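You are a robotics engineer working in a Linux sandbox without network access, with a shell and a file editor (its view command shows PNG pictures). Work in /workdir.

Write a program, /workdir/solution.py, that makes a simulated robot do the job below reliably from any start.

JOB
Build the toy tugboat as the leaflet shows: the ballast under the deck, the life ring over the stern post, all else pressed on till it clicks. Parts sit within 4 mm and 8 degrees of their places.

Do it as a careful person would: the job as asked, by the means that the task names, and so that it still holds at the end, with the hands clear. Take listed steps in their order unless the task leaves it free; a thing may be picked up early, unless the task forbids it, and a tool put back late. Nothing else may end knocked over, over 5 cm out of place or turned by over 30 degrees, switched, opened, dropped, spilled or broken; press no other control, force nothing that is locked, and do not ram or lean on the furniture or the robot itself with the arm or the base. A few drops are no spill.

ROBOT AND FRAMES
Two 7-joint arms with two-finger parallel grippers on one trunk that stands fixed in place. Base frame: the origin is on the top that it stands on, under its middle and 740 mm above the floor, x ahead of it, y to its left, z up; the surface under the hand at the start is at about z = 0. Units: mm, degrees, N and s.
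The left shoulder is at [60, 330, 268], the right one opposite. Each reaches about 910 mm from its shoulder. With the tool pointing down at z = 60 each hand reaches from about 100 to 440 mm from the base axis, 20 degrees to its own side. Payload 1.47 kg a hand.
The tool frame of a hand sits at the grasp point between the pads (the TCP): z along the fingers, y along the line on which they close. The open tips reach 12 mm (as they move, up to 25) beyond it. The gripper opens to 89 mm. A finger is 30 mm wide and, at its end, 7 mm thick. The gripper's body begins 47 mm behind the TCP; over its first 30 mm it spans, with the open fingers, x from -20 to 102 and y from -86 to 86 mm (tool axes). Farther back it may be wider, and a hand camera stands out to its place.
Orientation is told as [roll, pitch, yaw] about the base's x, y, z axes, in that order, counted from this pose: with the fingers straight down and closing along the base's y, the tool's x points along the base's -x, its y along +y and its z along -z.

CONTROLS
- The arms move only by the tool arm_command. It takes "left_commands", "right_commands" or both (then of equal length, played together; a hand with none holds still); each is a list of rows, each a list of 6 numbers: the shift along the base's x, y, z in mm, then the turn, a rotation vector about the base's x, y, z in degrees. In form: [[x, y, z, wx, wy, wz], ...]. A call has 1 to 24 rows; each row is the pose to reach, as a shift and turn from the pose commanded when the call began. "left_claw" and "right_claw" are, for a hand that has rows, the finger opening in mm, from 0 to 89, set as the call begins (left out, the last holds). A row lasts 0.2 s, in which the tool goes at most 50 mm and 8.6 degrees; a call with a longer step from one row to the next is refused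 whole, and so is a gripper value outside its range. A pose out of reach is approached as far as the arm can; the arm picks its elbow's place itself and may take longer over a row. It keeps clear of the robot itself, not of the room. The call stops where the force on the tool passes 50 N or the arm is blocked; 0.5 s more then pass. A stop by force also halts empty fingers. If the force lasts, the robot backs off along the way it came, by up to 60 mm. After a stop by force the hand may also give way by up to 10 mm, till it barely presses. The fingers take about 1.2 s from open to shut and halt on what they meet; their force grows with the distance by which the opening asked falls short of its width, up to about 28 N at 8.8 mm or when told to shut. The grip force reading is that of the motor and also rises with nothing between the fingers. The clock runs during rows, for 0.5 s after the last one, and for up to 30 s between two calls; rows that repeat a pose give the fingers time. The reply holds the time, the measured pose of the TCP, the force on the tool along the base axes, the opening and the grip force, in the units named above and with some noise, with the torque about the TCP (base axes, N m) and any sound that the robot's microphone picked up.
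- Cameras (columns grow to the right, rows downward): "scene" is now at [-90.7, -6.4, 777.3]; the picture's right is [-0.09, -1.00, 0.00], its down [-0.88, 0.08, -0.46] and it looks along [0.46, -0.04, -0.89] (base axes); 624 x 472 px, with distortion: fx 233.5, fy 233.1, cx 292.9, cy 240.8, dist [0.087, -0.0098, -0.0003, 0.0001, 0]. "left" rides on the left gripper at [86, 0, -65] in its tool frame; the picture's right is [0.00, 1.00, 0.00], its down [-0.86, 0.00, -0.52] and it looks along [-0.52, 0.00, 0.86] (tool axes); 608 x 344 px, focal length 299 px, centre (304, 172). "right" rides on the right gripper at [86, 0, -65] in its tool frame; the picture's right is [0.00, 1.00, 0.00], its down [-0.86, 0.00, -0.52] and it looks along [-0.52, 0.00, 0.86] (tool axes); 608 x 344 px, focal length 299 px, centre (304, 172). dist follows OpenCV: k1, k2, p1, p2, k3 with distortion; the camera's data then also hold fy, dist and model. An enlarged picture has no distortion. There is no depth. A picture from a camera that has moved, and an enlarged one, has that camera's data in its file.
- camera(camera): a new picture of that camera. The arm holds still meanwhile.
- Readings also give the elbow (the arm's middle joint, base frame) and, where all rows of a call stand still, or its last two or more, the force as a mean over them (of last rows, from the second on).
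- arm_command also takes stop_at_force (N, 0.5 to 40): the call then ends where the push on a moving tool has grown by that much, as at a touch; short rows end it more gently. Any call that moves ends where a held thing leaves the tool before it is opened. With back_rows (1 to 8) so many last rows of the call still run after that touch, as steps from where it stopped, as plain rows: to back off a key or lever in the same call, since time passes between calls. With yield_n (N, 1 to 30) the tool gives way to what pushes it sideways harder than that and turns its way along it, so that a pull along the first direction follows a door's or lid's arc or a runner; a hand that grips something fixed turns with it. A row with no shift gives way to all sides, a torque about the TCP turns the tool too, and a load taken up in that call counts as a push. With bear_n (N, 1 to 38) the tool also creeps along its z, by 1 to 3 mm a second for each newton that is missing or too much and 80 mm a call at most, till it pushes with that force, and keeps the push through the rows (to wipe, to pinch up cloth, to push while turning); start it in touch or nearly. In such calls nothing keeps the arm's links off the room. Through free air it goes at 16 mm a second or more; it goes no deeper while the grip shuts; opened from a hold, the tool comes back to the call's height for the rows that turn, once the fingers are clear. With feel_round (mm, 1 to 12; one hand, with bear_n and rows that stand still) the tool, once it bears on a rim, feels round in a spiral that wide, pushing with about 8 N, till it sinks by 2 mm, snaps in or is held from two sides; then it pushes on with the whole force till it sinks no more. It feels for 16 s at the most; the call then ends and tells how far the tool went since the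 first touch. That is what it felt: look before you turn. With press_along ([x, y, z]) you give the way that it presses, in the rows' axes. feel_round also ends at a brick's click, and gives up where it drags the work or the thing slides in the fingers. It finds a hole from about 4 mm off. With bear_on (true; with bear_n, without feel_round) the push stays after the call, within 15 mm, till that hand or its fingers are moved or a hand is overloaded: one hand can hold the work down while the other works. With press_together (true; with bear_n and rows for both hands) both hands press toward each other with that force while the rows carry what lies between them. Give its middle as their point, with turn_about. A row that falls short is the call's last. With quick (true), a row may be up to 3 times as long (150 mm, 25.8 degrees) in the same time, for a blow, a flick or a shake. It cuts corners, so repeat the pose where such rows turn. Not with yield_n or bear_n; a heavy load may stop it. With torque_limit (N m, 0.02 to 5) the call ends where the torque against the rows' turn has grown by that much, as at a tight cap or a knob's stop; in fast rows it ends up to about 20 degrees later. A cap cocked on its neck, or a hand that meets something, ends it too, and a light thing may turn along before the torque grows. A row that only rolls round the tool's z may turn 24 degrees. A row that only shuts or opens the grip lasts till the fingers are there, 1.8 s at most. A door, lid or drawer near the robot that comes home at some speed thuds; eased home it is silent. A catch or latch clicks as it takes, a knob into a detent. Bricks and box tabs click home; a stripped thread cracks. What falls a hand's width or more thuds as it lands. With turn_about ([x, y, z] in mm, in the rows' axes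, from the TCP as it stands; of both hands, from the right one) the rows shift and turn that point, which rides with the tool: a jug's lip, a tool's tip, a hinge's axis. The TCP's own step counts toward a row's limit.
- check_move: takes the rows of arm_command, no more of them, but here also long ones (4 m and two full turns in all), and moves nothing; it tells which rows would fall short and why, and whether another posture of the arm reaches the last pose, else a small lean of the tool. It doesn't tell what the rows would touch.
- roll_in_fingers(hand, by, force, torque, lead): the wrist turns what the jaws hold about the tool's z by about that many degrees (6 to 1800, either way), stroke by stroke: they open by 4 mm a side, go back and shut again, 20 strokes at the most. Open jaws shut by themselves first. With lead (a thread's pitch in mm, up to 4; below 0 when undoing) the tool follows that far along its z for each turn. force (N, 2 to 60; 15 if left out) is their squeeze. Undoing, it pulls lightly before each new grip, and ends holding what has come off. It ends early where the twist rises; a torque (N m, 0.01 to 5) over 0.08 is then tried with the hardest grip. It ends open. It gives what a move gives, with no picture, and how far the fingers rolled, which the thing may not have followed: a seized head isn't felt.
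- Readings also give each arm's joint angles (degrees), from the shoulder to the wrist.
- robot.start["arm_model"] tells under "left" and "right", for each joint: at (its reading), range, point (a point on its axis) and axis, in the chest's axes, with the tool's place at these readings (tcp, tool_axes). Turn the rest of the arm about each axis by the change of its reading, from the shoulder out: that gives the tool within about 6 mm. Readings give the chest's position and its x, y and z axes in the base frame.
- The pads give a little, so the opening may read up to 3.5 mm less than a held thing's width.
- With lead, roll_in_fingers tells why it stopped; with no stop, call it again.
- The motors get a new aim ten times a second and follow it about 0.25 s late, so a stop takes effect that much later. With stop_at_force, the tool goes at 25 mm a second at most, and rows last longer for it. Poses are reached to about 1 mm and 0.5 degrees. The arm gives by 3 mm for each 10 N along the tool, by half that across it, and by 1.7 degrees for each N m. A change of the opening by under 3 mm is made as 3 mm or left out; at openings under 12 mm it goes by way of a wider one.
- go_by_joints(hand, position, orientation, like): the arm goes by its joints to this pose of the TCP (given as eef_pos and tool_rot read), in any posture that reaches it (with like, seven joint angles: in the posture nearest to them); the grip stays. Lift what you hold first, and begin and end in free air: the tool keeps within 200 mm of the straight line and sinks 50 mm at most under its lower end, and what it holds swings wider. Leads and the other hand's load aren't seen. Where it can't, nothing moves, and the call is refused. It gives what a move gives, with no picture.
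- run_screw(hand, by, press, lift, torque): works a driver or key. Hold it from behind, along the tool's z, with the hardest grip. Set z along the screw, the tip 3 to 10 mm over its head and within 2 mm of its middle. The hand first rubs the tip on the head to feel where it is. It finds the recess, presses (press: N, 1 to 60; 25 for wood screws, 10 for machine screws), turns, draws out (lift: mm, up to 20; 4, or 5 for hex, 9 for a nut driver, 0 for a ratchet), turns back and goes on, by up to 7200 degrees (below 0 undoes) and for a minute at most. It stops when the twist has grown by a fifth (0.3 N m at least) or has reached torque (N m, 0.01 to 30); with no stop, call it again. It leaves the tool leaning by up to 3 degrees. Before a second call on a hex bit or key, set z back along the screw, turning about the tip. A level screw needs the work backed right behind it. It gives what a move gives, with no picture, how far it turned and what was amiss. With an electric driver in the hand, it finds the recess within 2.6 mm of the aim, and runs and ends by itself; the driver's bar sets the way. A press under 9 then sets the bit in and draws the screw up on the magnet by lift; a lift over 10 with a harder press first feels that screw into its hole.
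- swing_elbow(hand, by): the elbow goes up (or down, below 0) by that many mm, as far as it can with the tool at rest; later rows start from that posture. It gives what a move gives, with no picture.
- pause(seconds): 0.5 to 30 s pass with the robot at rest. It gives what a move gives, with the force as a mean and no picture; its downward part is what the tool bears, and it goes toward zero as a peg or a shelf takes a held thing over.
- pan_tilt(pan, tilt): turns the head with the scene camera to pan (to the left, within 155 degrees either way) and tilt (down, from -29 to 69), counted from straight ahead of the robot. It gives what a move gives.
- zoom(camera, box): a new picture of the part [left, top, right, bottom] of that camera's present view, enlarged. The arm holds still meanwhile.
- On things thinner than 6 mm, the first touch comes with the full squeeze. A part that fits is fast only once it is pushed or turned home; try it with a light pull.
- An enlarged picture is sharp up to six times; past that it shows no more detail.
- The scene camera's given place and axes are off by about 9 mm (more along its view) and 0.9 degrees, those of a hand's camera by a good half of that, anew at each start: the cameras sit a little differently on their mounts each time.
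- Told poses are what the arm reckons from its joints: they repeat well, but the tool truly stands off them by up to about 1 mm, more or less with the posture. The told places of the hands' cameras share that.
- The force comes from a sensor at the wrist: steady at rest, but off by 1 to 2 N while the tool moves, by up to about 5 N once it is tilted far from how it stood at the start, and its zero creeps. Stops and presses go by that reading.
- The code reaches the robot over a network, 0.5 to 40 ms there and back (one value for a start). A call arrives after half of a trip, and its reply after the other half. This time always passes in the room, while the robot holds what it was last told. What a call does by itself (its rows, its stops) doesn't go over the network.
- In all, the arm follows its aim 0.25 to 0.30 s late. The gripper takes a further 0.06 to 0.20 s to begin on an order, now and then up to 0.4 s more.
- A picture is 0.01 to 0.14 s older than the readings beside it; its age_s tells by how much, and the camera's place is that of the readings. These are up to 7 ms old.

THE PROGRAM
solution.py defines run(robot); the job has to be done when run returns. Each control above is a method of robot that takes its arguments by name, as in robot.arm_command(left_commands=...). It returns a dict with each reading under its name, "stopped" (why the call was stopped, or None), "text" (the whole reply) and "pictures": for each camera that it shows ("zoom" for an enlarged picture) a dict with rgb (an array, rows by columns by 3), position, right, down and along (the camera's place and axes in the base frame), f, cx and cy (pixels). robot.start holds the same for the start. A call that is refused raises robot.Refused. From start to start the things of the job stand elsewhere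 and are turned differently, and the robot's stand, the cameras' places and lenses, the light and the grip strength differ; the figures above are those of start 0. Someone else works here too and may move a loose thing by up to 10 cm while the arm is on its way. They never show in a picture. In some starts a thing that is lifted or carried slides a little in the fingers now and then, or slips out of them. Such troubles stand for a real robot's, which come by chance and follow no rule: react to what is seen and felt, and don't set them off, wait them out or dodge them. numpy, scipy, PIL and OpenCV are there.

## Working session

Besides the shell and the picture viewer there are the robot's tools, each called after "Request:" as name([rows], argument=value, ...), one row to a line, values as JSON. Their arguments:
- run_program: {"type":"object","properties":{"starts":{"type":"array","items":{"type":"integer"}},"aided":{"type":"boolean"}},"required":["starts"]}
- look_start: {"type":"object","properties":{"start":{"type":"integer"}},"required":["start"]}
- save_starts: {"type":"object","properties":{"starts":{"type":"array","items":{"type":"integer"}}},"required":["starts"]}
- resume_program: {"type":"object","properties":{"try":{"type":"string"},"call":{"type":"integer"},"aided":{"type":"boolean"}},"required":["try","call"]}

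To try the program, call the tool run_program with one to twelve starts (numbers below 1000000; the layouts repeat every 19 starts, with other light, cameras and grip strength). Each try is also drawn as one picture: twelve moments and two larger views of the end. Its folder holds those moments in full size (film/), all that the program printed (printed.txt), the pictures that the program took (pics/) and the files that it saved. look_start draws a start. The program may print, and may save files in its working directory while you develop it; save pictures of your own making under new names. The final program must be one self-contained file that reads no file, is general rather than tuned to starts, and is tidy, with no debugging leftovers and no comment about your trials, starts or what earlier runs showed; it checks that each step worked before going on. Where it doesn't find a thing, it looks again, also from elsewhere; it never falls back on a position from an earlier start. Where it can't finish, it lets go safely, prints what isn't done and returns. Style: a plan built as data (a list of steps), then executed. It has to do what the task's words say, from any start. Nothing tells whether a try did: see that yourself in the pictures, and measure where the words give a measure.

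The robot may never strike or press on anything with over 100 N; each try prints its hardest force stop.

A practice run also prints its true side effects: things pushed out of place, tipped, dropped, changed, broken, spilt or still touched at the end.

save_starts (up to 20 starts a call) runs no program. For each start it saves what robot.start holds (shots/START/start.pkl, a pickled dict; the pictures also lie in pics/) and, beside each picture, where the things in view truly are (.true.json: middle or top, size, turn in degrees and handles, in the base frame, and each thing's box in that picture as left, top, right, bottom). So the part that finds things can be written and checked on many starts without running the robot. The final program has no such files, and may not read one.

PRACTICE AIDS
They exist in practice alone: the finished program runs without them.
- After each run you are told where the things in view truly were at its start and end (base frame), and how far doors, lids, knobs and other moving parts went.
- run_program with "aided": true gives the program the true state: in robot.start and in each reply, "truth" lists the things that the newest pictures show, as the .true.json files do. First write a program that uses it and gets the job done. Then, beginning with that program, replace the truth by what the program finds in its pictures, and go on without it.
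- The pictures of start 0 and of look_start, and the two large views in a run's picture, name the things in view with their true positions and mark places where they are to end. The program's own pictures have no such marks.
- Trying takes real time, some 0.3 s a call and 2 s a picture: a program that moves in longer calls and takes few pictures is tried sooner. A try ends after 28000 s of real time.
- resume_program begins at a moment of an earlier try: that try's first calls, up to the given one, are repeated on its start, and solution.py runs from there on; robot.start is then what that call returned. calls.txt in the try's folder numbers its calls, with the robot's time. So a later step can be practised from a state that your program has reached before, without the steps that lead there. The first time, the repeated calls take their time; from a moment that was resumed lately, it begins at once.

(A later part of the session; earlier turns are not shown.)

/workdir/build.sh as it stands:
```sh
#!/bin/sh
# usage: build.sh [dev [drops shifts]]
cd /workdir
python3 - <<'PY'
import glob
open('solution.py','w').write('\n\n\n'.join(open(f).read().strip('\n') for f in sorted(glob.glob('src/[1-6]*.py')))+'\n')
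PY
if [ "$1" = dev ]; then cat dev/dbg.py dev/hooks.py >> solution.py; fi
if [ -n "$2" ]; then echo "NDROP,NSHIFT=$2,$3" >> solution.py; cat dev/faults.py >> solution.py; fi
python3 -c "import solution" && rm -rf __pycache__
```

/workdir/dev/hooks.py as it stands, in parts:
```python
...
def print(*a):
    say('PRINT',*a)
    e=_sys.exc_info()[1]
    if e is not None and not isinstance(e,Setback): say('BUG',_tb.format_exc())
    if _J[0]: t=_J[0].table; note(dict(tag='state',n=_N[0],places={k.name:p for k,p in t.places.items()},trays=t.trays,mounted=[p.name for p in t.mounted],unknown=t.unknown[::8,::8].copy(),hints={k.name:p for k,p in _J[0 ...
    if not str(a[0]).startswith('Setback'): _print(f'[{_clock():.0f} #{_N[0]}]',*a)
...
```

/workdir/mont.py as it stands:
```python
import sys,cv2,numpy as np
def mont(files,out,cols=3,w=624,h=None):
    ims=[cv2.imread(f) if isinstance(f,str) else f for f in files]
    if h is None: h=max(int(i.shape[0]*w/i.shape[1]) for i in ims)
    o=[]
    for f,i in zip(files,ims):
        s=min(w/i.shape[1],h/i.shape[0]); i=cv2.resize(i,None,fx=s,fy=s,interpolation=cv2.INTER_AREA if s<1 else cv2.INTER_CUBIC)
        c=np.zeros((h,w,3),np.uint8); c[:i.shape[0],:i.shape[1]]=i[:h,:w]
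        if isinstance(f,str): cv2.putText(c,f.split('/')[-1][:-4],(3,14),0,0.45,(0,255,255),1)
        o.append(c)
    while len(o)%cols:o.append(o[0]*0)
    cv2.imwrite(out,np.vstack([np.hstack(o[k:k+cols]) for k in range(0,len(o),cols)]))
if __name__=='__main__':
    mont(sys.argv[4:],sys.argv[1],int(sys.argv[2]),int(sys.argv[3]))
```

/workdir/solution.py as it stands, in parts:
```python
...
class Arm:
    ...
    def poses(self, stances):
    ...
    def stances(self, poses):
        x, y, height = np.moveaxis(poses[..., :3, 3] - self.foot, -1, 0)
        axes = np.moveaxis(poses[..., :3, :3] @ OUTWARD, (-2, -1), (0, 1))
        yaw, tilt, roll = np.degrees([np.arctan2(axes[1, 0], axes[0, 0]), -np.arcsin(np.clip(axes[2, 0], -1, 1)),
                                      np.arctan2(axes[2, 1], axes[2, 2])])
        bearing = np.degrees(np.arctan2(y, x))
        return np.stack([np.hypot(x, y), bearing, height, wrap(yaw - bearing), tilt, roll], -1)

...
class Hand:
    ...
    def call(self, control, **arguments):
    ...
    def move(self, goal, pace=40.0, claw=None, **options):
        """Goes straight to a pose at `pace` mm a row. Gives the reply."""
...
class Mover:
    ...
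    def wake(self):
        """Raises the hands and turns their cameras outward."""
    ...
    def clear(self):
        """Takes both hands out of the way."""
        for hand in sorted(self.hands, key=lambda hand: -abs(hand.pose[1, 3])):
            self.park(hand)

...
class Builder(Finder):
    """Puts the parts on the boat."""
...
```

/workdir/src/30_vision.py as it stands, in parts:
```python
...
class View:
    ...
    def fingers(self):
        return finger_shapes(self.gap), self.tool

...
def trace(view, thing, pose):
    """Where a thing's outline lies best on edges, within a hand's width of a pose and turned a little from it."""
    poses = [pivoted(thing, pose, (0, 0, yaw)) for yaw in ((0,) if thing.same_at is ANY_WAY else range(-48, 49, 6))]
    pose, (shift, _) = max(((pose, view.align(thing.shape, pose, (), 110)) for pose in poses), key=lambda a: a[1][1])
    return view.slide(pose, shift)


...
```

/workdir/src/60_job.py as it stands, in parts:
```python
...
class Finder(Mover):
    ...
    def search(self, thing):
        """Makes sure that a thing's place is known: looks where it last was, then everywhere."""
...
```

```bash
cd /workdir && for s in 1906 1922 1923; do echo "#### $s"; awk '/== lamp/{f=1} f' runs/036_start$s/trace.txt | grep -v "   at \|elbow\|unwound" | cut -c1-200 | head -60; done
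```

```text
#### 1906
[ 790.5 #519] == lamp right [161. -38.  36.  -7.  21.   0.] w 16 top 169.0
[ 798.0 #523]   locate lamp [ 188.63 -428.77    4.2    -0.      0.  ] 1.0 ([189.0, -428.0, 15.0], -96.0, 0)
[ 807.9 #529]   held lamp [ 188.73 -428.31    0.  ] [0.96, 0.94] gap 16.0
[ 810.2 #532] INJECT drop lamp [ 191. -407.  131.    8.    0.]
[ 811.4 #533]     right {}  [ 190.6 -406.6  162.3] F [-0.1 -0.8 -0.1] gap 27.9 ['heard: thud']
[ 816.4 #536] PRINT Setback: the lamp slipped out of the fingers.
[ 832.7 #554]   examine lamp lead [ 193. -398.   12.] -> [ 193.8 -397.1   12.2] [-73.5  90. ] 0.93 3 ([194.0, -396.0, 12.0], -14.0, 90)
[ 832.7 #556] == lamp right [154. -22.  37. -80.  -8. -15.] w 16 top 156.0
[ 851.8 #560] PRINT Setback: the right hand fell short of its aim.
[ 858.5 #566] == lamp right [154. -22.  37. -80.  -8. -15.] w 16 top 350.0
[ 867.0 #571]   locate lamp [ 191.14 -407.1    12.2  -134.31   90.  ] 0.96 ([194.0, -396.0, 12.0], -14.0, 90)
[ 878.5 #578]   not held lamp [ 191.78 -407.05 -130.53] [0.95, 0.88] gap 14.0
[ 878.5 #578] PRINT Setback: the fingers didn't close on the lamp as they should.
[ 882.6 #583]   notice lamp[ 191. -407.   12.   75.   90.]
[ 895.3 #598]   examine lamp lead [ 194. -397.   12.] -> [ 194.8 -397.2   12.2] [-13.4  90. ] 0.89 3 ([196.0, -396.0, 12.0], -13.0, 90)
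[ 895.3 #600] == lamp right [156. -23.  38. 100.   0.  15.] w 16 top 154.0
[ 912.2 #605]   locate lamp [ 192.86 -407.29   12.2   -12.86   90.  ] 1.0 ([196.0, -396.0, 12.0], -13.0, 90)
[ 923.4 #612]   not held lamp [ 192.74 -407.41  -12.9 ] [0.99, 0.93] gap 13.7
[ 923.4 #612] PRINT Setback: the fingers didn't close on the lamp as they should.
[ 944.8 #633]   examine lamp lead [ 194. -397.   12.] -> [ 194.8 -397.2   12.2] [71.1 90. ] 0.93 3 ([195.0, -396.0, 12.0], -13.0, 90)
[ 944.8 #635] == lamp right [156. -23.  38.  99.  -0.  15.] w 16 top 154.0
[ 961.1 #640]   locate lamp [ 192.4  -407.37   12.2    72.35   90.  ] 0.97 ([195.0, -396.0, 12.0], -13.0, 90)
[ 972.6 #647]   not held lamp [ 192.61 -407.6    73.58] [1.0, 0.88] gap 14.0
[ 972.6 #647] PRINT Setback: the fingers didn't close on the lamp as they should.
[ 994.9 #669]   examine lamp lead [ 195. -397.   12.] -> [ 195.6 -397.3   12.2] [65.5 90. ] 0.94 3 ([196.0, -396.0, 12.0], -13.0, 90)
[ 994.9 #671] == lamp right [157. -23.  38.  99.  -0.  15.] w 16 top 154.0
[1010.1 #676]   locate lamp [ 193.1  -407.43   12.2    70.65   90.  ] 0.99 ([196.0, -396.0, 12.0], -13.0, 90)
[1021.7 #683]   not held lamp [ 192.78 -407.78   75.18] [1.0, 0.89] gap 13.3
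[1021.7 #683] PRINT Setback: the fingers didn't close on the lamp as they should.
[1030.7 #689]   notice lamp[ 193. -407.   12.   75.   90.]
[1039.6 #702]   examine lamp lead [ 195. -398.   12.] -> [ 196.2 -397.6   12.2] [166.9  90. ] 0.98 3 ([197.0, -396.0, 12.0], -13.0, 90)
[1059.2 #706]     cannot left 10 left hand would fall short: row 8, 9, 10 (row 8: the arm would meet the other arm; short by 112.0 mm and 4.0 degrees; no clear posture reaches the last pose from here;
[1059.2 #707]     cannot left 10 left hand would fall short: row 9, 10 (row 9: the arm would meet the other arm; short by 119.0 mm and 9.0 degrees; no clear posture reaches the last pose from here; it
[1059.2 #708]     cannot left 10 left hand would fall short: row 9, 10 (row 9: the arm would meet the other arm; short by 111.0 mm and 9.0 degrees; no clear posture reaches the last pose from here; it
[1059.2 #709]     cannot left 10 left hand would fall short: row 8, 9, 10 (row 8: the arm would meet the other arm; short by 112.0 mm and 4.0 degrees; no clear posture reaches the last pose from here;
[1059.2 #710]     cannot left 10 left hand would fall short: row 9, 10 (row 9: the arm would meet the other arm; short by 119.0 mm and 9.0 degrees; no clear posture reaches the last pose from here; it
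[1059.2 #711]     cannot left 10 left hand would fall short: row 9, 10 (row 9: the arm would meet the other arm; short by 111.0 mm and 9.0 degrees; no clear posture reaches the last pose from here; it
[1071.7 #716]     right {'stop_at_force': 3} stop [ 192.8 -395.6   48.2] F [ 0.2 -0.5 -0.1] gap 0.0 []
[1073.9 #717]     right {'bear_n': 4}  [ 223.2 -412.8   40.8] F [-0.1 -0.6 -0.8] gap 0.0 []
[1073.9 #717]   drag [ 30. -18.   0.]
[1075.6 #718] PRINT Setback: no hand can take the lamp where it lies.
[1093.7 #738]   examine lamp lead [ 201. -401.   12.] -> [ 202.4 -400.4   12.2] [-15.7  90. ] 0.91 3 ([203.0, -399.0, 12.0], -15.0, 90)
[1112.7 #742]     cannot left 10 left hand would fall short: row 8, 9, 10 (row 8: the arm would meet the other arm; short by 69.0 mm and 3.0 degrees; no clear posture reaches the last pose from here)
[1112.7 #743]     cannot left 10 left hand would fall short: row 9, 10 (row 9: the arm would meet the other arm; short by 103.0 mm and 8.0 degrees; no clear posture reaches the last pose from here)
[1112.7 #744]     cannot left 10 left hand would fall short: row 9, 10 (row 9: the arm would meet the other arm; short by 97.0 mm and 8.0 degrees; no clear posture reaches the last pose from here)
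[1112.7 #745]     cannot left 10 left hand would fall short: row 8, 9, 10 (row 8: the arm would meet the other arm; short by 69.0 mm and 3.0 degrees; no clear posture reaches the last pose from here)
[1112.7 #746]     cannot left 10 left hand would fall short: row 9, 10 (row 9: the arm would meet the other arm; short by 103.0 mm and 8.0 degrees; no clear posture reaches the last pose from here)
[1112.7 #747]     cannot left 10 left hand would fall short: row 9, 10 (row 9: the arm would meet the other arm; short by 97.0 mm and 8.0 degrees; no clear posture reaches the last pose from here)
[1112.7 #748]     cannot left 10 left hand would fall short: row 8, 9, 10 (row 8: the arm would meet the other arm; short by 69.0 mm and 3.0 degrees; no clear posture reaches the last pose from here)
[1112.7 #749]     cannot left 10 left hand would fall short: row 9, 10 (row 9: the arm would meet the other arm; short by 103.0 mm and 8.0 degrees; no clear posture reaches the last pose from here)
[1112.7 #750]     cannot left 10 left hand would fall short: row 9, 10 (row 9: the arm would meet the other arm; short by 97.0 mm and 8.0 degrees; no clear posture reaches the last pose from here)
[1112.7 #751]     cannot left 10 left hand would fall short: row 8, 9, 10 (row 8: the arm would meet the other arm; short by 69.0 mm and 3.0 degrees; no clear posture reaches the last pose from here)
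[1112.7 #752]     cannot left 10 left hand would fall short: row 9, 10 (row 9: the arm would meet the other arm; short by 103.0 mm and 8.0 degrees; no clear posture reaches the last pose from here)
[1112.7 #753]     cannot left 10 left hand would fall short: row 9, 10 (row 9: the arm would meet the other arm; short by 97.0 mm and 8.0 degrees; no clear posture reaches the last pose from here)
[1112.7 #754]     cannot left 10 left hand would fall short: row 8, 9, 10 (row 8: the arm would meet the other arm; short by 69.0 mm and 3.0 degrees; no clear posture reaches the last pose from here)
[1112.7 #755]     cannot left 10 left hand would fall short: row 9, 10 (row 9: the arm would meet the other arm; short by 103.0 mm and 8.0 degrees; no clear posture reaches the last pose from here)
[1112.7 #756]     cannot left 10 left hand would fall short: row 9, 10 (row 9: the arm would meet the other arm; short by 97.0 mm and 8.0 degrees; no clear posture reaches the last pose from here)
[1125.7 #761]     right {'stop_at_force': 3} stop [ 198.6 -399.2   48.2] F [ 0.3 -0.4 -0.1] gap 0.0 []
[1127.9 #762]     right {'bear_n': 3}  [ 228.4 -416.1   41.4] F [ 0.4 -0.7 -0.9] gap 0.0 []
[1127.9 #762]   drag [ 30. -18.   0.]
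#### 1922
[ 673.4 #448] == lamp right [183. -39.  35.  -6.  14.   0.] w 16 top 169.0
[ 680.3 #452]   locate lamp [ 202.11 -445.54    4.2    -0.      0.  ] 0.88 ([203.0, -445.0, 15.0], -93.0, 0)
[ 689.9 #458]   held lamp [ 201.98 -445.84   -0.  ] [0.99, 0.92] gap 16.0
[ 692.2 #461] INJECT drop lamp [ 202. -440.  131.    2.    0.]
[ 693.4 #462]     right {}  [ 204.8 -442.2  161.9] F [ 0.7  0.6 -0.2] gap 28.0 ['heard: thud']
[ 698.3 #465] PRINT Setback: the lamp slipped out of the fingers.
[ 701.9 #469]   notice lamp[ 298. -327.   12.   45.   90.]
[ 711.4 #481]   examine lamp lead [ 305. -320.   12.] -> [ 305.1 -320.5   12.2] [52.5 90. ] 0.98 3 ([307.0, -319.0, 12.0], 134.0, 90)
[ 728.3 #486] == lamp left [684. -69.  37. -70.  -8.  15.] w 16 top 350.0
[ 738.2 #491]   locate lamp [ 298.71 -325.54   12.2    46.75   90.  ] 0.99 ([307.0, -319.0, 12.0], 134.0, 90)
[ 750.3 #498]   not held lamp [ 300.21 -327.89   44.61] [0.97, 0.9] gap 0.0
[ 750.3 #498] PRINT Setback: the fingers didn't close on the lamp as they should.
[ 775.2 #519]   examine lamp lead [ 309. -326.   12.] -> [ 309.2 -326.4   10.9] [-43.1  89.3] 0.98 3 ([311.0, -325.0, 12.0], -50.0, 90)
[ 775.2 #521] == lamp right [ 254.    2.   38. -143.    1.    6.] w 16 top 152.0
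[ 797.6 #527]   locate lamp [ 301.49 -332.84   10.73  -43.48   89.28] 0.96 ([311.0, -325.0, 12.0], -50.0, 90)
[ 806.5 #531]   not held lamp [ 304.3  -324.7   -41.49] [0.48, 0.15] gap 23.6
[ 806.5 #531] PRINT Setback: the fingers didn't get round the lamp.
[ 822.1 #547]   examine lamp lead [ 237. -329.   12.] -> [ 237.6 -329.1   12.2] [-122.4   90. ] 0.96 3 ([239.0, -327.0, 12.0], 127.0, 90)
[ 822.1 #549]     cannot right 20 right hand would fall short: row 19, 20 (row 19: the arm would meet the robot's body; short by 27.0 mm and 37.0 degrees; another posture of the arm reaches the last p
[ 822.1 #550]     cannot right 20 right hand would fall short: row 19, 20 (row 19: the arm would meet the robot's body; short by 35.0 mm and 33.0 degrees; another posture of the arm reaches the last p
[ 822.1 #551]     cannot right 20 right hand would fall short: row 19, 20 (row 19: the arm would meet the robot's body; short by 21.0 mm and 25.0 degrees; another posture of the arm reaches the last p
[ 822.1 #553] == lamp right [ 187.    2.   33. -146.   -8.    0.] w 16 top 152.0
[ 839.9 #559]   locate lamp [ 228.75 -335.13   12.2   -76.88   90.  ] 0.99 ([239.0, -327.0, 12.0], 127.0, 90)
[ 849.5 #565]   held lamp [ 228.32 -334.89  -47.85] [0.97, 0.96] gap 15.6
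[ 849.5 #566]     cannot right 10 right hand would fall short: row 9, 10 (row 9: the arm would meet the robot's body; short by 28.0 mm and 101.0 degrees; another posture of the arm reaches the last po
[ 849.5 #567]     cannot right 10 right hand would fall short: row 9, 10 (row 9: the arm would meet the robot's body; short by 40.0 mm and 99.0 degrees; another posture of the arm reaches the last pos
[ 849.5 #568]     cannot right 10 right hand would fall short: row 9, 10 (row 9: the arm would meet the robot's body; short by 27.0 mm and 82.0 degrees; another posture of the arm reaches the last pos
[ 861.8 #573]   insert lamp [326.  57. 126.  -1.  82.   2.] [ 56.  47.  -2.  84.   3. 131.   1.]
[ 863.8 #574] PRINT Setback: the right hand fell short of its aim.
[ 863.8 #575]     cannot right 10 right hand would fall short: row 1, 4, 5, 6, 7, 8, 9, 10 (row 1: the arm is stretched; short by 62.0 mm and 0.0 degrees; another posture of the arm reaches the last p
[ 863.8 #576]     cannot right 10 right hand would fall short: row 1, 8, 9, 10 (row 1: the arm is stretched; short by 62.0 mm and 0.0 degrees; another posture of the arm reaches the last pose)
[ 863.8 #577]     cannot right 10 right hand would fall short: row 1, 2, 4, 5, 6, 7, 8, 9, 10 (row 1: the arm is stretched; short by 62.0 mm and 0.0 degrees; another posture of the arm reaches the las
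[ 863.8 #578]     cannot right 10 right hand would fall short: row 1 (row 1: the arm is stretched; short by 62.0 mm and 0.0 degrees; another posture of the arm reaches the last pose)
[ 863.8 #579]     cannot right 10 right hand would fall short: row 1 (row 1: the arm is stretched; short by 62.0 mm and 0.0 degrees; another posture of the arm reaches the last pose)
[ 863.8 #580]     cannot right 10 right hand would fall short: row 1 (row 1: the arm is stretched; short by 62.0 mm and 0.0 degrees; another posture of the arm reaches the last pose)
[ 863.8 #581]     cannot right 10 right hand would fall short: row 1, 2, 4, 5, 6, 7, 8, 9, 10 (row 1: the arm is stretched; short by 62.0 mm and 0.0 degrees; another posture of the arm reaches the las
[ 863.8 #582]     cannot right 10 right hand would fall short: row 1 (row 1: the arm is stretched; short by 62.0 mm and 0.0 degrees; another posture of the arm reaches the last pose)
[ 863.8 #583]     cannot right 10 right hand would fall short: row 1 (row 1: the arm is stretched; short by 62.0 mm and 0.0 degrees; another posture of the arm reaches the last pose)
[ 863.8 #584]     cannot right 10 right hand would fall short: row 1 (row 1: the arm is stretched; short by 62.0 mm and 0.0 degrees; another posture of the arm reaches the last pose)
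[ 878.3 #586]     right {'stop_at_force': 3} stop [291.5  11.5  99.1] F [0.8 0.2 1.8] gap 15.6 ['the right forearm leant on something, up to 5 N']
[ 880.5 #588] PRINT Setback: there was no way on with the lamp.
[ 880.5 #589]     cannot right 10 right hand would fall short: row 1 (row 1: the arm is stretched; short by 45.0 mm and 0.0 degrees; another posture of the arm reaches the last pose)
[ 880.5 #590]     cannot right 10 right hand would fall short: row 1 (row 1: the arm is stretched; short by 68.0 mm and 0.0 degrees; another posture of the arm reaches the last pose)
[ 880.5 #591]     cannot right 10 right hand would fall short: row 1 (row 1: the arm is stretched; short by 68.0 mm and 0.0 degrees; another posture of the arm reaches the last pose)
[ 882.3 #592] PRINT Setback: the right hand fell short of its aim.
[ 887.1 #596]   notice lamp[ 311.   70.    8. -105.   90.]
[ 901.8 #613]   examine lamp lead [309.  60.   8.] -> [309.1  60.5   8. ] [73.5 90. ] 0.96 3 ([310.0, 61.0, 8.0], 160.0, 90)
[ 901.8 #615]     cannot right 20 right hand would fall short: row 18, 19, 20 (row 18: the arm would meet the robot's body; short by 4.0 mm and 4.0 degrees; another posture of the arm reaches the last
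[ 901.8 #616]     cannot right 20 right hand would fall short: row 18, 19, 20 (row 18: the arm would meet the robot's body; short by 1.0 mm and 5.0 degrees; another posture of the arm reaches the last
[ 901.8 #617] == lamp right [452.  57.  29.  12.  -8.   0.] w 16 top 152.0
[ 917.0 #622]   locate lamp [ 312.49   70.39    8.   -106.29   90.  ] 0.98 ([310.0, 61.0, 8.0], 160.0, 90)
[ 927.8 #628]   held lamp [311.58  70.18  68.7 ] [0.95, 0.92] gap 15.6
[ 927.8 #629]     cannot right 10 right hand would fall short: row 8, 9, 10 (row 8: the arm would meet the robot's body; short by 5.0 mm and 5.0 degrees; another posture of the arm reaches the last po
[ 927.8 #630]     cannot right 10 right hand would fall short: row 8, 9, 10 (row 8: the arm would meet the robot's body; short by 1.0 mm and 5.0 degrees; another posture of the arm reaches the last po
[ 927.8 #631]     cannot right 10 right hand would fall short: row 9, 10 (row 9: the arm would meet the robot's body; short by 50.0 mm and 14.0 degrees; another posture of the arm reaches the last pos
[ 936.8 #635]   insert lamp [326.  57. 126.   4.  82.   8.] [ 32.  52.  31.  84.  -5. 132.  19.]
[ 938.5 #636] PRINT Setback: the right hand fell short of its aim.
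[ 938.5 #637]     cannot right 10 right hand would fall short: row 1, 4, 5, 6, 7, 8, 9, 10 (row 1: the arm is stretched; short by 63.0 mm and 0.0 degrees; another posture of the arm reaches the last p
[ 938.5 #638]     cannot right 10 right hand would fall short: row 1, 8, 9, 10 (row 1: the arm is stretched; short by 63.0 mm and 0.0 degrees; another posture of the arm reaches the last pose)
[ 938.5 #639]     cannot right 10 right hand would fall short: row 1, 2, 4, 5, 6, 7, 8, 9, 10 (row 1: the arm is stretched; short by 63.0 mm and 0.0 degrees; another posture of the arm reaches the las
#### 1923
[ 662.8 #469] == lamp right [175. -35.  35.   5.  14.   0.] w 16 top 170.0
[ 669.1 #473]   locate lamp [ 202.23 -428.05    4.2    -0.      0.  ] 0.95 ([201.0, -428.0, 15.0], -84.0, 0)
[ 679.2 #479]   held lamp [ 202.71 -428.52   -0.  ] [0.99, 0.93] gap 16.1
[ 681.6 #482] INJECT drop lamp [ 201. -417.  131.    3.    0.]
[ 682.8 #483]     right {}  [ 205.1 -418.6  161.2] F [ 0.4  0.1 -0.5] gap 28.1 ['heard: thud']
[ 687.8 #486] PRINT Setback: the lamp slipped out of the fingers.
[ 691.5 #490]   notice lamp[  42. -525.    0.    0.    0.]
[ 703.6 #502]   examine lamp lead [ 175. -466.   14.] -> [ 172.6 -462.2    6.3] [171.4  96.7] 0.44 3 ([38.0, -527.0, 8.0], -68.0, 90)
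[ 714.7 #506]   notice lamp[  41. -526.    0.    0.    0.]
[ 759.4 #541]   notice lamp[  41. -526.    0.    0.    0.]
[ 759.4 #541] PRINT Setback: the lamp is nowhere to be seen.
[ 770.1 #547]   notice lamp[  42. -526.    0.    0.    0.]
[ 776.6 #551]   notice lamp[  41. -526.    0.    0.    0.]
[ 820.4 #585]   notice lamp[  42. -526.    0.    0.    0.]
[ 820.4 #585] PRINT Setback: the lamp is nowhere to be seen.
[ 830.8 #591]   notice lamp[  42. -525.    0.    0.    0.]
[ 836.0 #594]   notice lamp[  41. -526.    0.    0.    0.]
[ 878.9 #628]   notice lamp[  42. -526.    0.    0.    0.]
[ 878.9 #628] PRINT Setback: the lamp is nowhere to be seen.
[ 890.5 #634]   notice lamp[  42. -526.    0.    0.    0.]
[ 897.1 #638]   notice lamp[  41. -526.    0.    0.    0.]
[ 938.8 #672]   notice lamp[  42. -526.    0.    0.    0.]
[ 938.8 #672] PRINT Setback: the lamp is nowhere to be seen.
[ 949.4 #678]   notice lamp[  42. -525.    0.    0.    0.]
[ 954.6 #681]   notice lamp[  41. -526.    0.    0.    0.]
[ 997.8 #715]   notice lamp[  42. -526.    0.    0.    0.]
[ 997.8 #715] PRINT Setback: the lamp is nowhere to be seen.
[1008.1 #721]   notice lamp[  42. -525.    0.    0.    0.]
[1020.2 #733]   examine lamp lead [ 175. -466.   14.] -> [ 172.2 -461.8    6.4] [159.7  97.5] 0.42 3 ([38.0, -527.0, 8.0], -68.0, 90)
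[1030.0 #736]   notice lamp[  41. -526.    0.    0.    0.]
[1072.9 #770]   notice lamp[  42. -526.    0.    0.    0.]
[1072.9 #770] PRINT Setback: the lamp is nowhere to be seen.
[1084.7 #776]   notice lamp[  42. -526.    0.    0.    0.]
[1090.0 #779]   notice lamp[  41. -526.    0.    0.    0.]
[1129.9 #813]   notice lamp[  41. -526.    0.    0.    0.]
[1129.9 #813] PRINT Setback: the lamp is nowhere to be seen.
[1140.8 #819]   notice lamp[  42. -526.    0.    0.    0.]
[1147.3 #823]   notice lamp[  41. -526.   -0.    0.    0.]
[1189.9 #857]   notice lamp[  42. -526.    0.    0.    0.]
[1189.9 #857] PRINT Setback: the lamp is nowhere to be seen.
[1202.2 #863]   notice lamp[  41. -526.    0.    0.    0.]
[1208.6 #867]   notice lamp[  41. -526.    0.    0.    0.]
[1250.0 #901]   notice lamp[  41. -526.    0.    0.    0.]
[1250.0 #901] PRINT Setback: the lamp is nowhere to be seen.
[1259.4 #904] PRINT Gave up at the step 'mount'. Not on the boat: lamp.
[1259.4 #904] end, real 3587
[1259.4 #904] peak MB 370
```

```bash
cd /workdir && python3 - <<'E'
import glob,re,os
n=0
for d in sorted(glob.glob('runs/*_start*')):
    f=d+'/trace.txt' if os.path.exists(d+'/trace.txt') else d+'/printed.txt'
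    if not os.path.exists(f): continue
    T=open(f).read().split('\n'); n+=1; inj=False; out=[]; lifts=0
    for l in T:
        if 'INJECT drop' in l: inj=True
        if re.search(r'\]\s+held ',l): lifts+=1
        if 'slipped out' in l:
            if not inj: out.append(f'lift{lifts} '+l[:90].replace('PRINT Setback: the ','').replace(' slipped out of the fingers.',''))
            inj=False
    if out: print(d[5:],out)
print(n)
E
awk '/#573\]/{f=1} f' runs/036_start1922/trace.txt | head -8 | cut -c1-260; awk '/#106\]/{f=1} f' runs/036_start269/trace.txt | head -40 | cut -c1-200
```

```text
019_start73 ['lift1 [ 123.8 #87] ballast']
020_start79 ['lift1 [ 128.2 #87] ballast']
026_start111 ['lift0 [ 124.1 #83] ballast', 'lift1 [ 180.7 #116] ballast']
026_start9 ['lift1 [ 113.8 #83] ballast']
027_start1902 ['lift0 Setback: the ballast', 'lift0 Setback: the deck']
027_start1912 ['lift0 Setback: the ballast', 'lift0 Setback: the deck']
034_start1906 ['lift1 [ 118.0 #83] ballast']
036_start1906 ['lift2 [ 281.5 #166] ballast']
036_start1921 ['lift0 [ 135.2 #86] ballast']
036_start269 ['lift1 [ 229.3 #144] ballast']
139
[ 861.8 #573]       at right [326.  57. 156.  -2.  82.   2.] [ 56.  47.  -2.  84.   3. 131.   1.]
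[ 861.8 #573]   insert lamp [326.  57. 126.  -1.  82.   2.] [ 56.  47.  -2.  84.   3. 131.   1.]
[ 863.8 #574] PRINT Setback: the right hand fell short of its aim.
[ 863.8 #575]     cannot right 10 right hand would fall short: row 1, 4, 5, 6, 7, 8, 9, 10 (row 1: the arm is stretched; short by 62.0 mm and 0.0 degrees; another posture of the arm reaches the last pose)
[ 863.8 #576]     cannot right 10 right hand would fall short: row 1, 8, 9, 10 (row 1: the arm is stretched; short by 62.0 mm and 0.0 degrees; another posture of the arm reaches the last pose)
[ 863.8 #577]     cannot right 10 right hand would fall short: row 1, 2, 4, 5, 6, 7, 8, 9, 10 (row 1: the arm is stretched; short by 62.0 mm and 0.0 degrees; another posture of the arm reaches the last po
[ 863.8 #578]     cannot right 10 right hand would fall short: row 1 (row 1: the arm is stretched; short by 62.0 mm and 0.0 degrees; another posture of the arm reaches the last pose)
[ 863.8 #579]     cannot right 10 right hand would fall short: row 1 (row 1: the arm is stretched; short by 62.0 mm and 0.0 degrees; another posture of the arm reaches the last pose)
[ 181.8 #106]   unwound left [-12. -34. -50. 114. -26.  90.  24.] [-77. -19.  -2. 116.  -1.  83.   1.]
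[ 181.8 #107]     cannot right 10 right hand would fall short: row 9, 10 (row 9: the arm would meet the other arm; short by 41.0 mm and 3.0 degrees; no clear posture reaches the last pose from here; i
[ 181.8 #108]     cannot right 10 right hand would fall short: row 9, 10 (row 9: the arm would meet the other arm; short by 26.0 mm and 1.0 degrees; no clear posture reaches the last pose from here; i
[ 181.8 #109]     cannot right 10 right hand would fall short: row 9, 10 (row 9: the arm would meet the other arm; short by 12.0 mm and 0.0 degrees; no clear posture reaches the last pose from here; i
[ 181.8 #110]     cannot right 10 right hand would fall short: row 9, 10 (row 9: the arm would meet the other arm; short by 41.0 mm and 3.0 degrees; no clear posture reaches the last pose from here; i
[ 181.8 #111]     cannot right 10 right hand would fall short: row 9, 10 (row 9: the arm would meet the other arm; short by 26.0 mm and 1.0 degrees; no clear posture reaches the last pose from here; i
[ 181.8 #112]     cannot right 10 right hand would fall short: row 9, 10 (row 9: the arm would meet the other arm; short by 12.0 mm and 0.0 degrees; no clear posture reaches the last pose from here; i
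[ 181.8 #114] == ballast right [604.  75.  40. 100.  -7.   0.] w 14 top 350.0
[ 192.2 #117]       at right [603.  75. 100. 100.  -7.   0.] [ 58.  36.  18.  91.  -4.  57. -99.]
[ 192.2 #119]   locate ballast [213.24 254.52   4.2   84.83   0.  ] 0.94 ([214.0, 254.0, 13.0], -95.0, 0)
[ 192.2 #119]   not held ballast [210.52 251.63  43.69] [0.56, 0.32] gap 22.0
[ 192.2 #119] PRINT Setback: the ballast needs another grasp.
[ 203.8 #123]       at right [381. -80. 351.  -0.   0.  -0.] [-34. -24. -36. 115. -14.  85.  14.]
[ 205.4 #124]   unwound right [-34. -24. -36. 115. -14.  85.  14.] [-77. -19.  -2. 116.  -1.  83.   1.]
[ 205.4 #125]     cannot right 10 right hand would fall short: row 9, 10 (row 9: the arm would meet the other arm; short by 21.0 mm and 1.0 degrees; no clear posture reaches the last pose from here; i
[ 205.4 #126]     cannot right 10 right hand would fall short: row 9, 10 (row 9: the arm would meet the other arm; short by 15.0 mm and 1.0 degrees; no clear posture reaches the last pose from here; i
[ 205.4 #127]     cannot right 10 right hand would fall short: row 9, 10 (row 9: the arm would meet the other arm; short by 34.0 mm and 1.0 degrees; no clear posture reaches the last pose from here; i
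[ 205.4 #128]     cannot right 10 right hand would fall short: row 9, 10 (row 9: the arm would meet the other arm; short by 21.0 mm and 1.0 degrees; no clear posture reaches the last pose from here; i
[ 205.4 #129]     cannot right 10 right hand would fall short: row 9, 10 (row 9: the arm would meet the other arm; short by 15.0 mm and 1.0 degrees; no clear posture reaches the last pose from here; i
[ 205.4 #130]     cannot right 10 right hand would fall short: row 9, 10 (row 9: the arm would meet the other arm; short by 34.0 mm and 1.0 degrees; no clear posture reaches the last pose from here; i
[ 205.4 #132] == ballast right [605.  75.  40. -65.   7.  -0.] w 14 top 350.0
[ 216.2 #135]       at right [606.  75. 101. -66.   7.   1.] [ 40.  44.  44.  88. -26.  62.  79.]
[ 216.2 #137]   locate ballast [214.5  254.93   4.2   84.44   0.  ] 0.99 ([214.0, 254.0, 13.0], -95.0, 0)
[ 226.8 #143]     right {} stopped in row 3 (right hand): the held thing left the tool; the commanded pose is now the measured one [216.8 255.5 100.6] F [-0.2 -0.2 -0.2] gap 0.0 ['stopped in row 3 (ri
[ 229.3 #144]   not held ballast [214.6  254.65  84.68] [0.97, 0.9] gap 14.1
[ 229.3 #144] PRINT Setback: the ballast slipped out of the fingers.
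[ 237.3 #148]       at right [380. -80. 350.  -0.   0.  -0.] [-21. -29. -44. 115. -20.  87.  20.]
[ 239.3 #149]   unwound right [-21. -29. -44. 115. -20.  87.  20.] [-77. -19.  -2. 116.  -1.  83.   1.]
[ 243.2 #151]       at left [169. -26. 262.  -0. -15.   0.] [-13. -92.  16. 164.  25.  95. -33.]
[ 243.2 #152]   notice ballast[212. 255.   4.  90.   0.]
[ 256.0 #154]       at left [172. -28. 140. -59.   0.  -0.] [ 10. -71.  20. 176.  19.  74. -76.]
[ 260.1 #159]   elbow left [ -5. -76.  33. 175.  32.  80. -28.] [ 18. -68.  10. 177.  10.  71.  -8.] 0.1 1.2
[ 260.1 #159]       at left [174. -26. 140.   0.   0.  -0.] [ 18. -68.  10. 177.  10.  71.  -8.]
[ 263.2 #163]       at left [172. -25. 140.  74.  -0.   0.] [  1. -73.  26. 176.  25.  77.  52.]
[ 263.2 #165]   examine ballast lead [212. 255.  13.] -> [212.7 254.5  13.4] [86.6  0. ] 0.98 3 ([213.0, 255.0, 13.0], -93.0, 0)
[ 285.4 #168]       at left [380.  80. 350.   0.  -0.  -0.] [-22. -29. -44. 115. -20.  87.  19.]
[ 287.3 #169]   unwound left [-22. -29. -44. 115. -20.  87.  19.] [-78. -19.  -2. 116.  -1.  83.   1.]
[ 287.3 #170]     cannot right 10 right hand would fall short: row 9, 10 (row 9: the arm would meet the other arm; short by 19.0 mm and 1.0 degrees; no clear posture reaches the last pose from here; i
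[ 287.3 #171]     cannot right 10 right hand would fall short: row 9, 10 (row 9: the arm would meet the other arm; short by 14.0 mm and 1.0 degrees; no clear posture reaches the last pose from here; i
[ 287.3 #172]     cannot right 10 right hand would fall short: row 9, 10 (row 9: the arm would meet the other arm; short by 12.0 mm and 0.0 degrees; no clear posture reaches the last pose from here; i
```

```bash
cd /workdir && awk '/#106\]/{f=1} f' runs/036_start1906/trace.txt | head -48 | cut -c1-200; python3 mont.py /tmp/m.png 3 600 runs/036_start1922/{491_locate,498_held,527_locate,531_held}_lamp.jpg runs/036_start1906/{571_locate,578_held}_lamp.jpg
```

```text
[ 175.4 #106]       at left [380.  80. 350.  -0.   0.  -0.] [-14. -33. -48. 115. -24.  89.  23.]
[ 177.5 #107]   unwound left [-14. -33. -48. 115. -24.  89.  23.] [-77. -19.  -2. 116.  -1.  83.   1.]
[ 177.5 #108]     cannot right 10 right hand would fall short: row 9, 10 (row 9: the arm would meet the other arm; short by 46.0 mm and 2.0 degrees; no clear posture reaches the last pose from here; i
[ 177.5 #109]     cannot right 10 right hand would fall short: row 9, 10 (row 9: the arm would meet the other arm; short by 19.0 mm and 1.0 degrees; no clear posture reaches the last pose from here; i
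[ 177.5 #110]     cannot right 10 right hand would fall short: row 9, 10 (row 9: the arm would meet the other arm; short by 35.0 mm and 2.0 degrees; no clear posture reaches the last pose from here; i
[ 177.5 #111]     cannot right 10 right hand would fall short: row 9, 10 (row 9: the arm would meet the other arm; short by 46.0 mm and 2.0 degrees; no clear posture reaches the last pose from here; i
[ 177.5 #112]     cannot right 10 right hand would fall short: row 9, 10 (row 9: the arm would meet the other arm; short by 19.0 mm and 1.0 degrees; no clear posture reaches the last pose from here; i
[ 177.5 #113]     cannot right 10 right hand would fall short: row 9, 10 (row 9: the arm would meet the other arm; short by 35.0 mm and 2.0 degrees; no clear posture reaches the last pose from here; i
[ 177.5 #115] == ballast left [167. -27.  41.  30.  14.  -0.] w 14 top 350.0
[ 185.0 #118]   elbow left [-28. -64.  52. 170.  45.  84. -15.] [  6. -46.  17. 173.  18.  66.  10.] 0.9 1.4
[ 185.0 #118]       at left [167. -27. 102.  30.  14.  -0.] [  6. -46.  17. 173.  18.  66.  10.]
[ 185.0 #120]   locate ballast [207.11 254.9    4.2   93.98   0.  ] 0.99 ([206.0, 255.0, 13.0], -86.0, 0)
[ 194.7 #124]   not held ballast [198.32 248.9   98.57] [0.32, 0.33] gap 21.6
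[ 194.7 #124] PRINT Setback: the fingers didn't get round the ballast.
[ 199.9 #127]       at left [381.  80. 350.   0.   0.   0.] [-31. -26. -38. 115. -16.  86.  15.]
[ 201.6 #128]   unwound left [-31. -26. -38. 115. -16.  86.  15.] [-78. -19.  -2. 116.  -1.  83.   1.]
[ 206.1 #130]       at left [162. -27. 261. -30. -15.   0.] [ -9. -86.   8. 163.  22.  95. -62.]
[ 207.8 #132]   notice ballast[214. 284.   4.  90.   0.]
[ 219.8 #134]       at left [161. -18. 140. -74.  -0.  -0.] [  5. -74.  15. 178.  15.  77. -86.]
[ 226.8 #141]   elbow left [-17. -82.  35. 176.  35.  85. -31.] [  8. -72.  10. 178.  10.  74.  -9.] 0.3 1.2
[ 226.8 #141]       at left [165. -17. 140.   0.   0.  -0.] [  8. -72.  10. 178.  10.  74.  -9.]
[ 232.3 #146]   elbow left [ -2. -72.  46. 171.  30.  80.  96.] [ 26. -57.  16. 173.   1.  71. 122.] 0.5 1.3
[ 232.3 #146]       at left [170. -26. 137. 114. -15.   0.] [ 26. -57.  16. 173.   1.  71. 122.]
[ 232.3 #148]   examine ballast lead [214. 284.  13.] -> [214.7 283.9  13.4] [93.2  0. ] 0.98 3 ([214.0, 284.0, 13.0], -87.0, 0)
[ 232.3 #150] == ballast left [161. -16.  42. -40.  21.   0.] w 14 top 137.0
[ 258.0 #152]       at left [160. -16. 102. -41.  21.  -0.] [ 59. -45. -32. 169. -30.  75.  -4.]
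[ 258.0 #154]   locate ballast [215.   283.     4.2   93.89   0.  ] 0.82 ([214.0, 284.0, 13.0], -87.0, 0)
[ 268.9 #160]   held ballast [215.23 282.71  94.51] [0.87, 0.87] gap 14.0
[ 275.7 #163]       at left [411. -12. 123. -48.  21.  -0.] [ 65.  12. -47. 124.  -6.  63. -40.]
[ 275.7 #163]   put down [460. 240.   0.  90.   0.]
[ 275.7 #164]   slip ballast [ 1.08  0.89 -1.19  0.22  0.34 -0.94] 0.96
[ 278.9 #165]     left {} stopped in row 5 (left hand): the held thing left the tool; the commanded pose is now the measured one [460.7 239.6  66.4] F [0.1 0.4 0.6] gap 0.0 ['stopped in row 5 (left ha
[ 281.5 #166] PRINT Setback: the ballast slipped out of the fingers.
[ 284.9 #169]       at left [407. -13. 262.  -0. -15.   0.] [ 53. -30. -35. 139. -23.  54.  18.]
[ 286.9 #171]   notice ballast[448. 244.   0.  75.   0.]
[ 300.1 #173]       at left [399. -13. 136. -74.  -0.  -0.] [ 83. -16. -69. 139. -20.  49. -59.]
[ 303.4 #177]       at left [402. -12. 136.  -0.  -0.  -0.] [ 69.  -9. -56. 139. -11.  47.   8.]
[ 306.8 #181]       at left [398. -12. 136.  74.   0.  -0.] [ 58.  -9. -46. 140.  -9.  46.  81.]
[ 306.8 #183]   examine ballast lead [448. 244.   9.] -> [448.6 244.1   9.2] [80.  0.] 0.97 3 ([448.0, 244.0, 9.0], -100.0, 0)
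[ 306.8 #185] == ballast left [398. -12.  34.   2.  -0.  -0.] w 14 top 136.0
[ 328.3 #187]       at left [398. -12.  95.   3.  -0.   0.] [ 67.  -2. -54. 142.  -2.  38.   5.]
[ 328.3 #189]   locate ballast [448.98 243.85  -0.    79.85   0.  ] 0.99 ([448.0, 244.0, 9.0], -100.0, 0)
[ 339.7 #195]   held ballast [449.1  243.11  80.57] [0.98, 0.98] gap 14.0
[ 343.4 #198]       at left [438. -67. 118.  98.   0.  -0.] [ 85.   3. -18. 133.   2.  44.  97.]
[ 343.4 #198]   insert ballast [438. -67.  50.  98.  -0.   0.] [ 85.   3. -18. 133.   2.  44.  97.]
[ 343.4 #199]   slip ballast [-0.    0.    0.55  0.   -0.   -0.48] 0.93
[ 343.4 #200]   hull [232.77 -72.91 122.52] [0.99] ([231.0, -72.0, 33.0], 122.0, 0)
[ 346.1 #203]   slip ballast [ 0.   -0.   -0.08  0.   -0.   -0.16] 0.97
```

View /tmp/m.png

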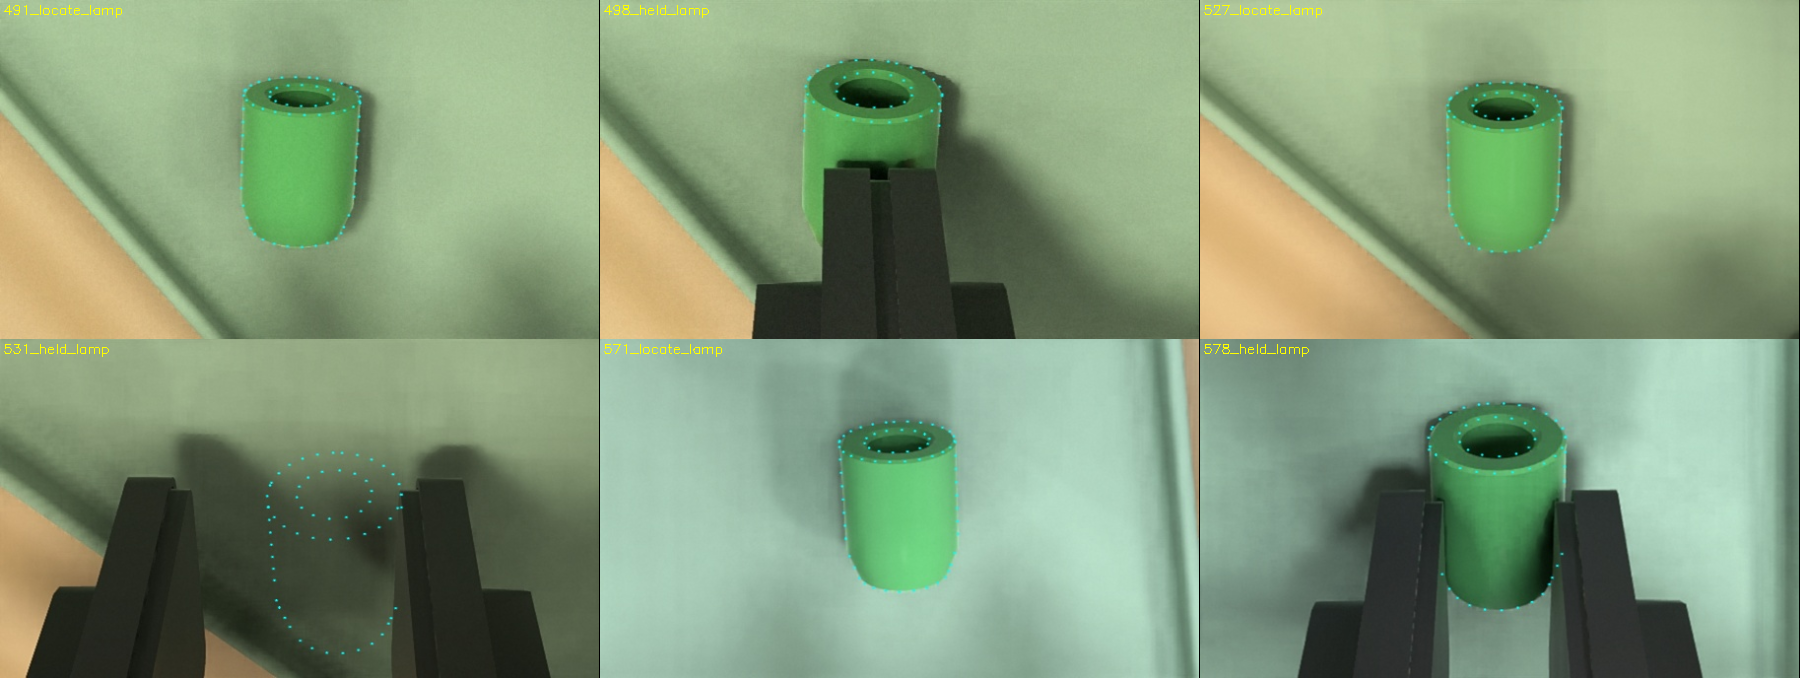

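```bash
cd /workdir && ./build.sh && cat >> solution.py <<'E'

def run(robot):
    b=Builder(robot); b.wake(); b.clear(); h=b.hands[1]
    def P(tag,r): print(tag,h.arm.stances(h.pose).round(1),'aim',h.arm.stances(h.aim).round(1),r['stopped'],[l for l in r['text'].split('\n') if not l.startswith(('left_','right_','clock','chest','head'))])
    P('a',h.move(h.arm.poses(np.array([600,-80,350,0,0,0.]))))
    P('b',h.move(h.arm.poses(np.array([760,-80,350,0,0,0.]))))
    P('c',h.call('arm_command',right_commands=[[0,0,0,0,0,0]]))
    P('d',h.call('arm_command',right_commands=[[0,40,0,0,0,0],[0,80,0,0,0,0],[0,120,0,0,0,0],[0,160,0,0,0,0]]))
E
echo ok
```

```text
ok
```

Request:
run_program(starts=[1922], aided=true)

```text
start 1922: the program ran to its end; ended at 25 s after 14 calls; force stops 0; side effects: none; picture: runs/037_start1922/film.png
truly, at the start (base frame, mm): tugboat hull middle [229.0, -81.0, 33.0], turned 96.0 degrees; ballast block middle [211.0, 270.0, 13.0], turned -91.0 degrees; life ring middle [209.0, 193.0, 9.0], turned -91.0 degrees; tugboat deck middle [289.0, 204.0, 15.0], turned -91.0 degrees; tugboat cabin middle [294.0, -306.0, 20.0], turned -93.0 degrees; wheelhouse middle [289.0, -380.0, 19.0], turned -93.0 degrees; wheelhouse roof middle [285.0, -452.0, 13.0], turned -93.0 degrees; roof lamp middle [203.0, -445.0, 15.0], turned -93.0 degrees; tugboat funnel middle [212.0, -301.0, 29.0], turned -93.0 degrees; funnel top middle [207.0, -373.0, 11.0], turned -93.0 degrees; toy sailor middle [208.0, 133.0, 22.0], turned -91.0 degrees; tugboat leaflet middle [494.0, -56.0, 133.0], turned -90.0 degrees
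truly, at the end (base frame, mm): tugboat hull middle [229.0, -81.0, 33.0], turned 96.0 degrees; ballast block middle [211.0, 270.0, 13.0], turned -91.0 degrees; life ring middle [209.0, 193.0, 9.0], turned -91.0 degrees; tugboat deck middle [289.0, 204.0, 15.0], turned -91.0 degrees; tugboat cabin middle [294.0, -306.0, 20.0], turned -93.0 degrees; wheelhouse middle [289.0, -380.0, 19.0], turned -93.0 degrees; wheelhouse roof middle [285.0, -452.0, 13.0], turned -93.0 degrees; roof lamp middle [203.0, -445.0, 15.0], turned -93.0 degrees; tugboat funnel middle [212.0, -301.0, 29.0], turned -93.0 degrees; funnel top middle [207.0, -373.0, 11.0], turned -93.0 degrees; toy sailor middle [208.0, 133.0, 22.0], turned -91.0 degrees; yellow t-shirt middle [309.0, 449.0, 42.0], its own corners (two of the hem, then the upper outer ends) [[309.0, 523.0, 5.0], [323.0, 450.0, 5.0], [216.0, 396.0, 5.0], [394.0, 499.0, 5.0]], the middle of its top edge [300.0, 370.0, 11.0], 19% lying open
a [ 6.003e+02 -8.000e+01  3.499e+02  0.000e+00  1.000e-01  2.000e-01] aim [600.1 -80.  350.    0.    0.    0. ] None ["right joints allow a turn about the tool's z of: [190.0, -180.0]"]
b [ 6.388e+02 -8.000e+01  3.482e+02  0.000e+00 -3.000e-01  2.000e-01] aim [ 6.388e+02 -8.000e+01  3.482e+02  0.000e+00 -3.000e-01  2.000e-01] None ['right hand out of reach, approached as far as the arm can: row 2 (row 2: the arm is stretched; short by 42.0 mm and 0.0 degrees)', "right joints allow a turn about the tool's z of: [180.0, -180.0]"]
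c [ 6.388e+02 -8.000e+01  3.487e+02  0.000e+00 -3.000e-01  2.000e-01] aim [ 6.388e+02 -8.000e+01  3.482e+02  0.000e+00 -3.000e-01  2.000e-01] None ["right joints allow a turn about the tool's z of: [180.0, -180.0]"]
d [ 4.815e+02 -7.670e+01  3.490e+02 -3.200e+00 -4.000e-01  1.000e-01] aim [ 6.388e+02 -8.000e+01  3.482e+02  0.000e+00 -3.000e-01  2.000e-01] None ["right joints allow a turn about the tool's z of: [170.0, -170.0]"]
```

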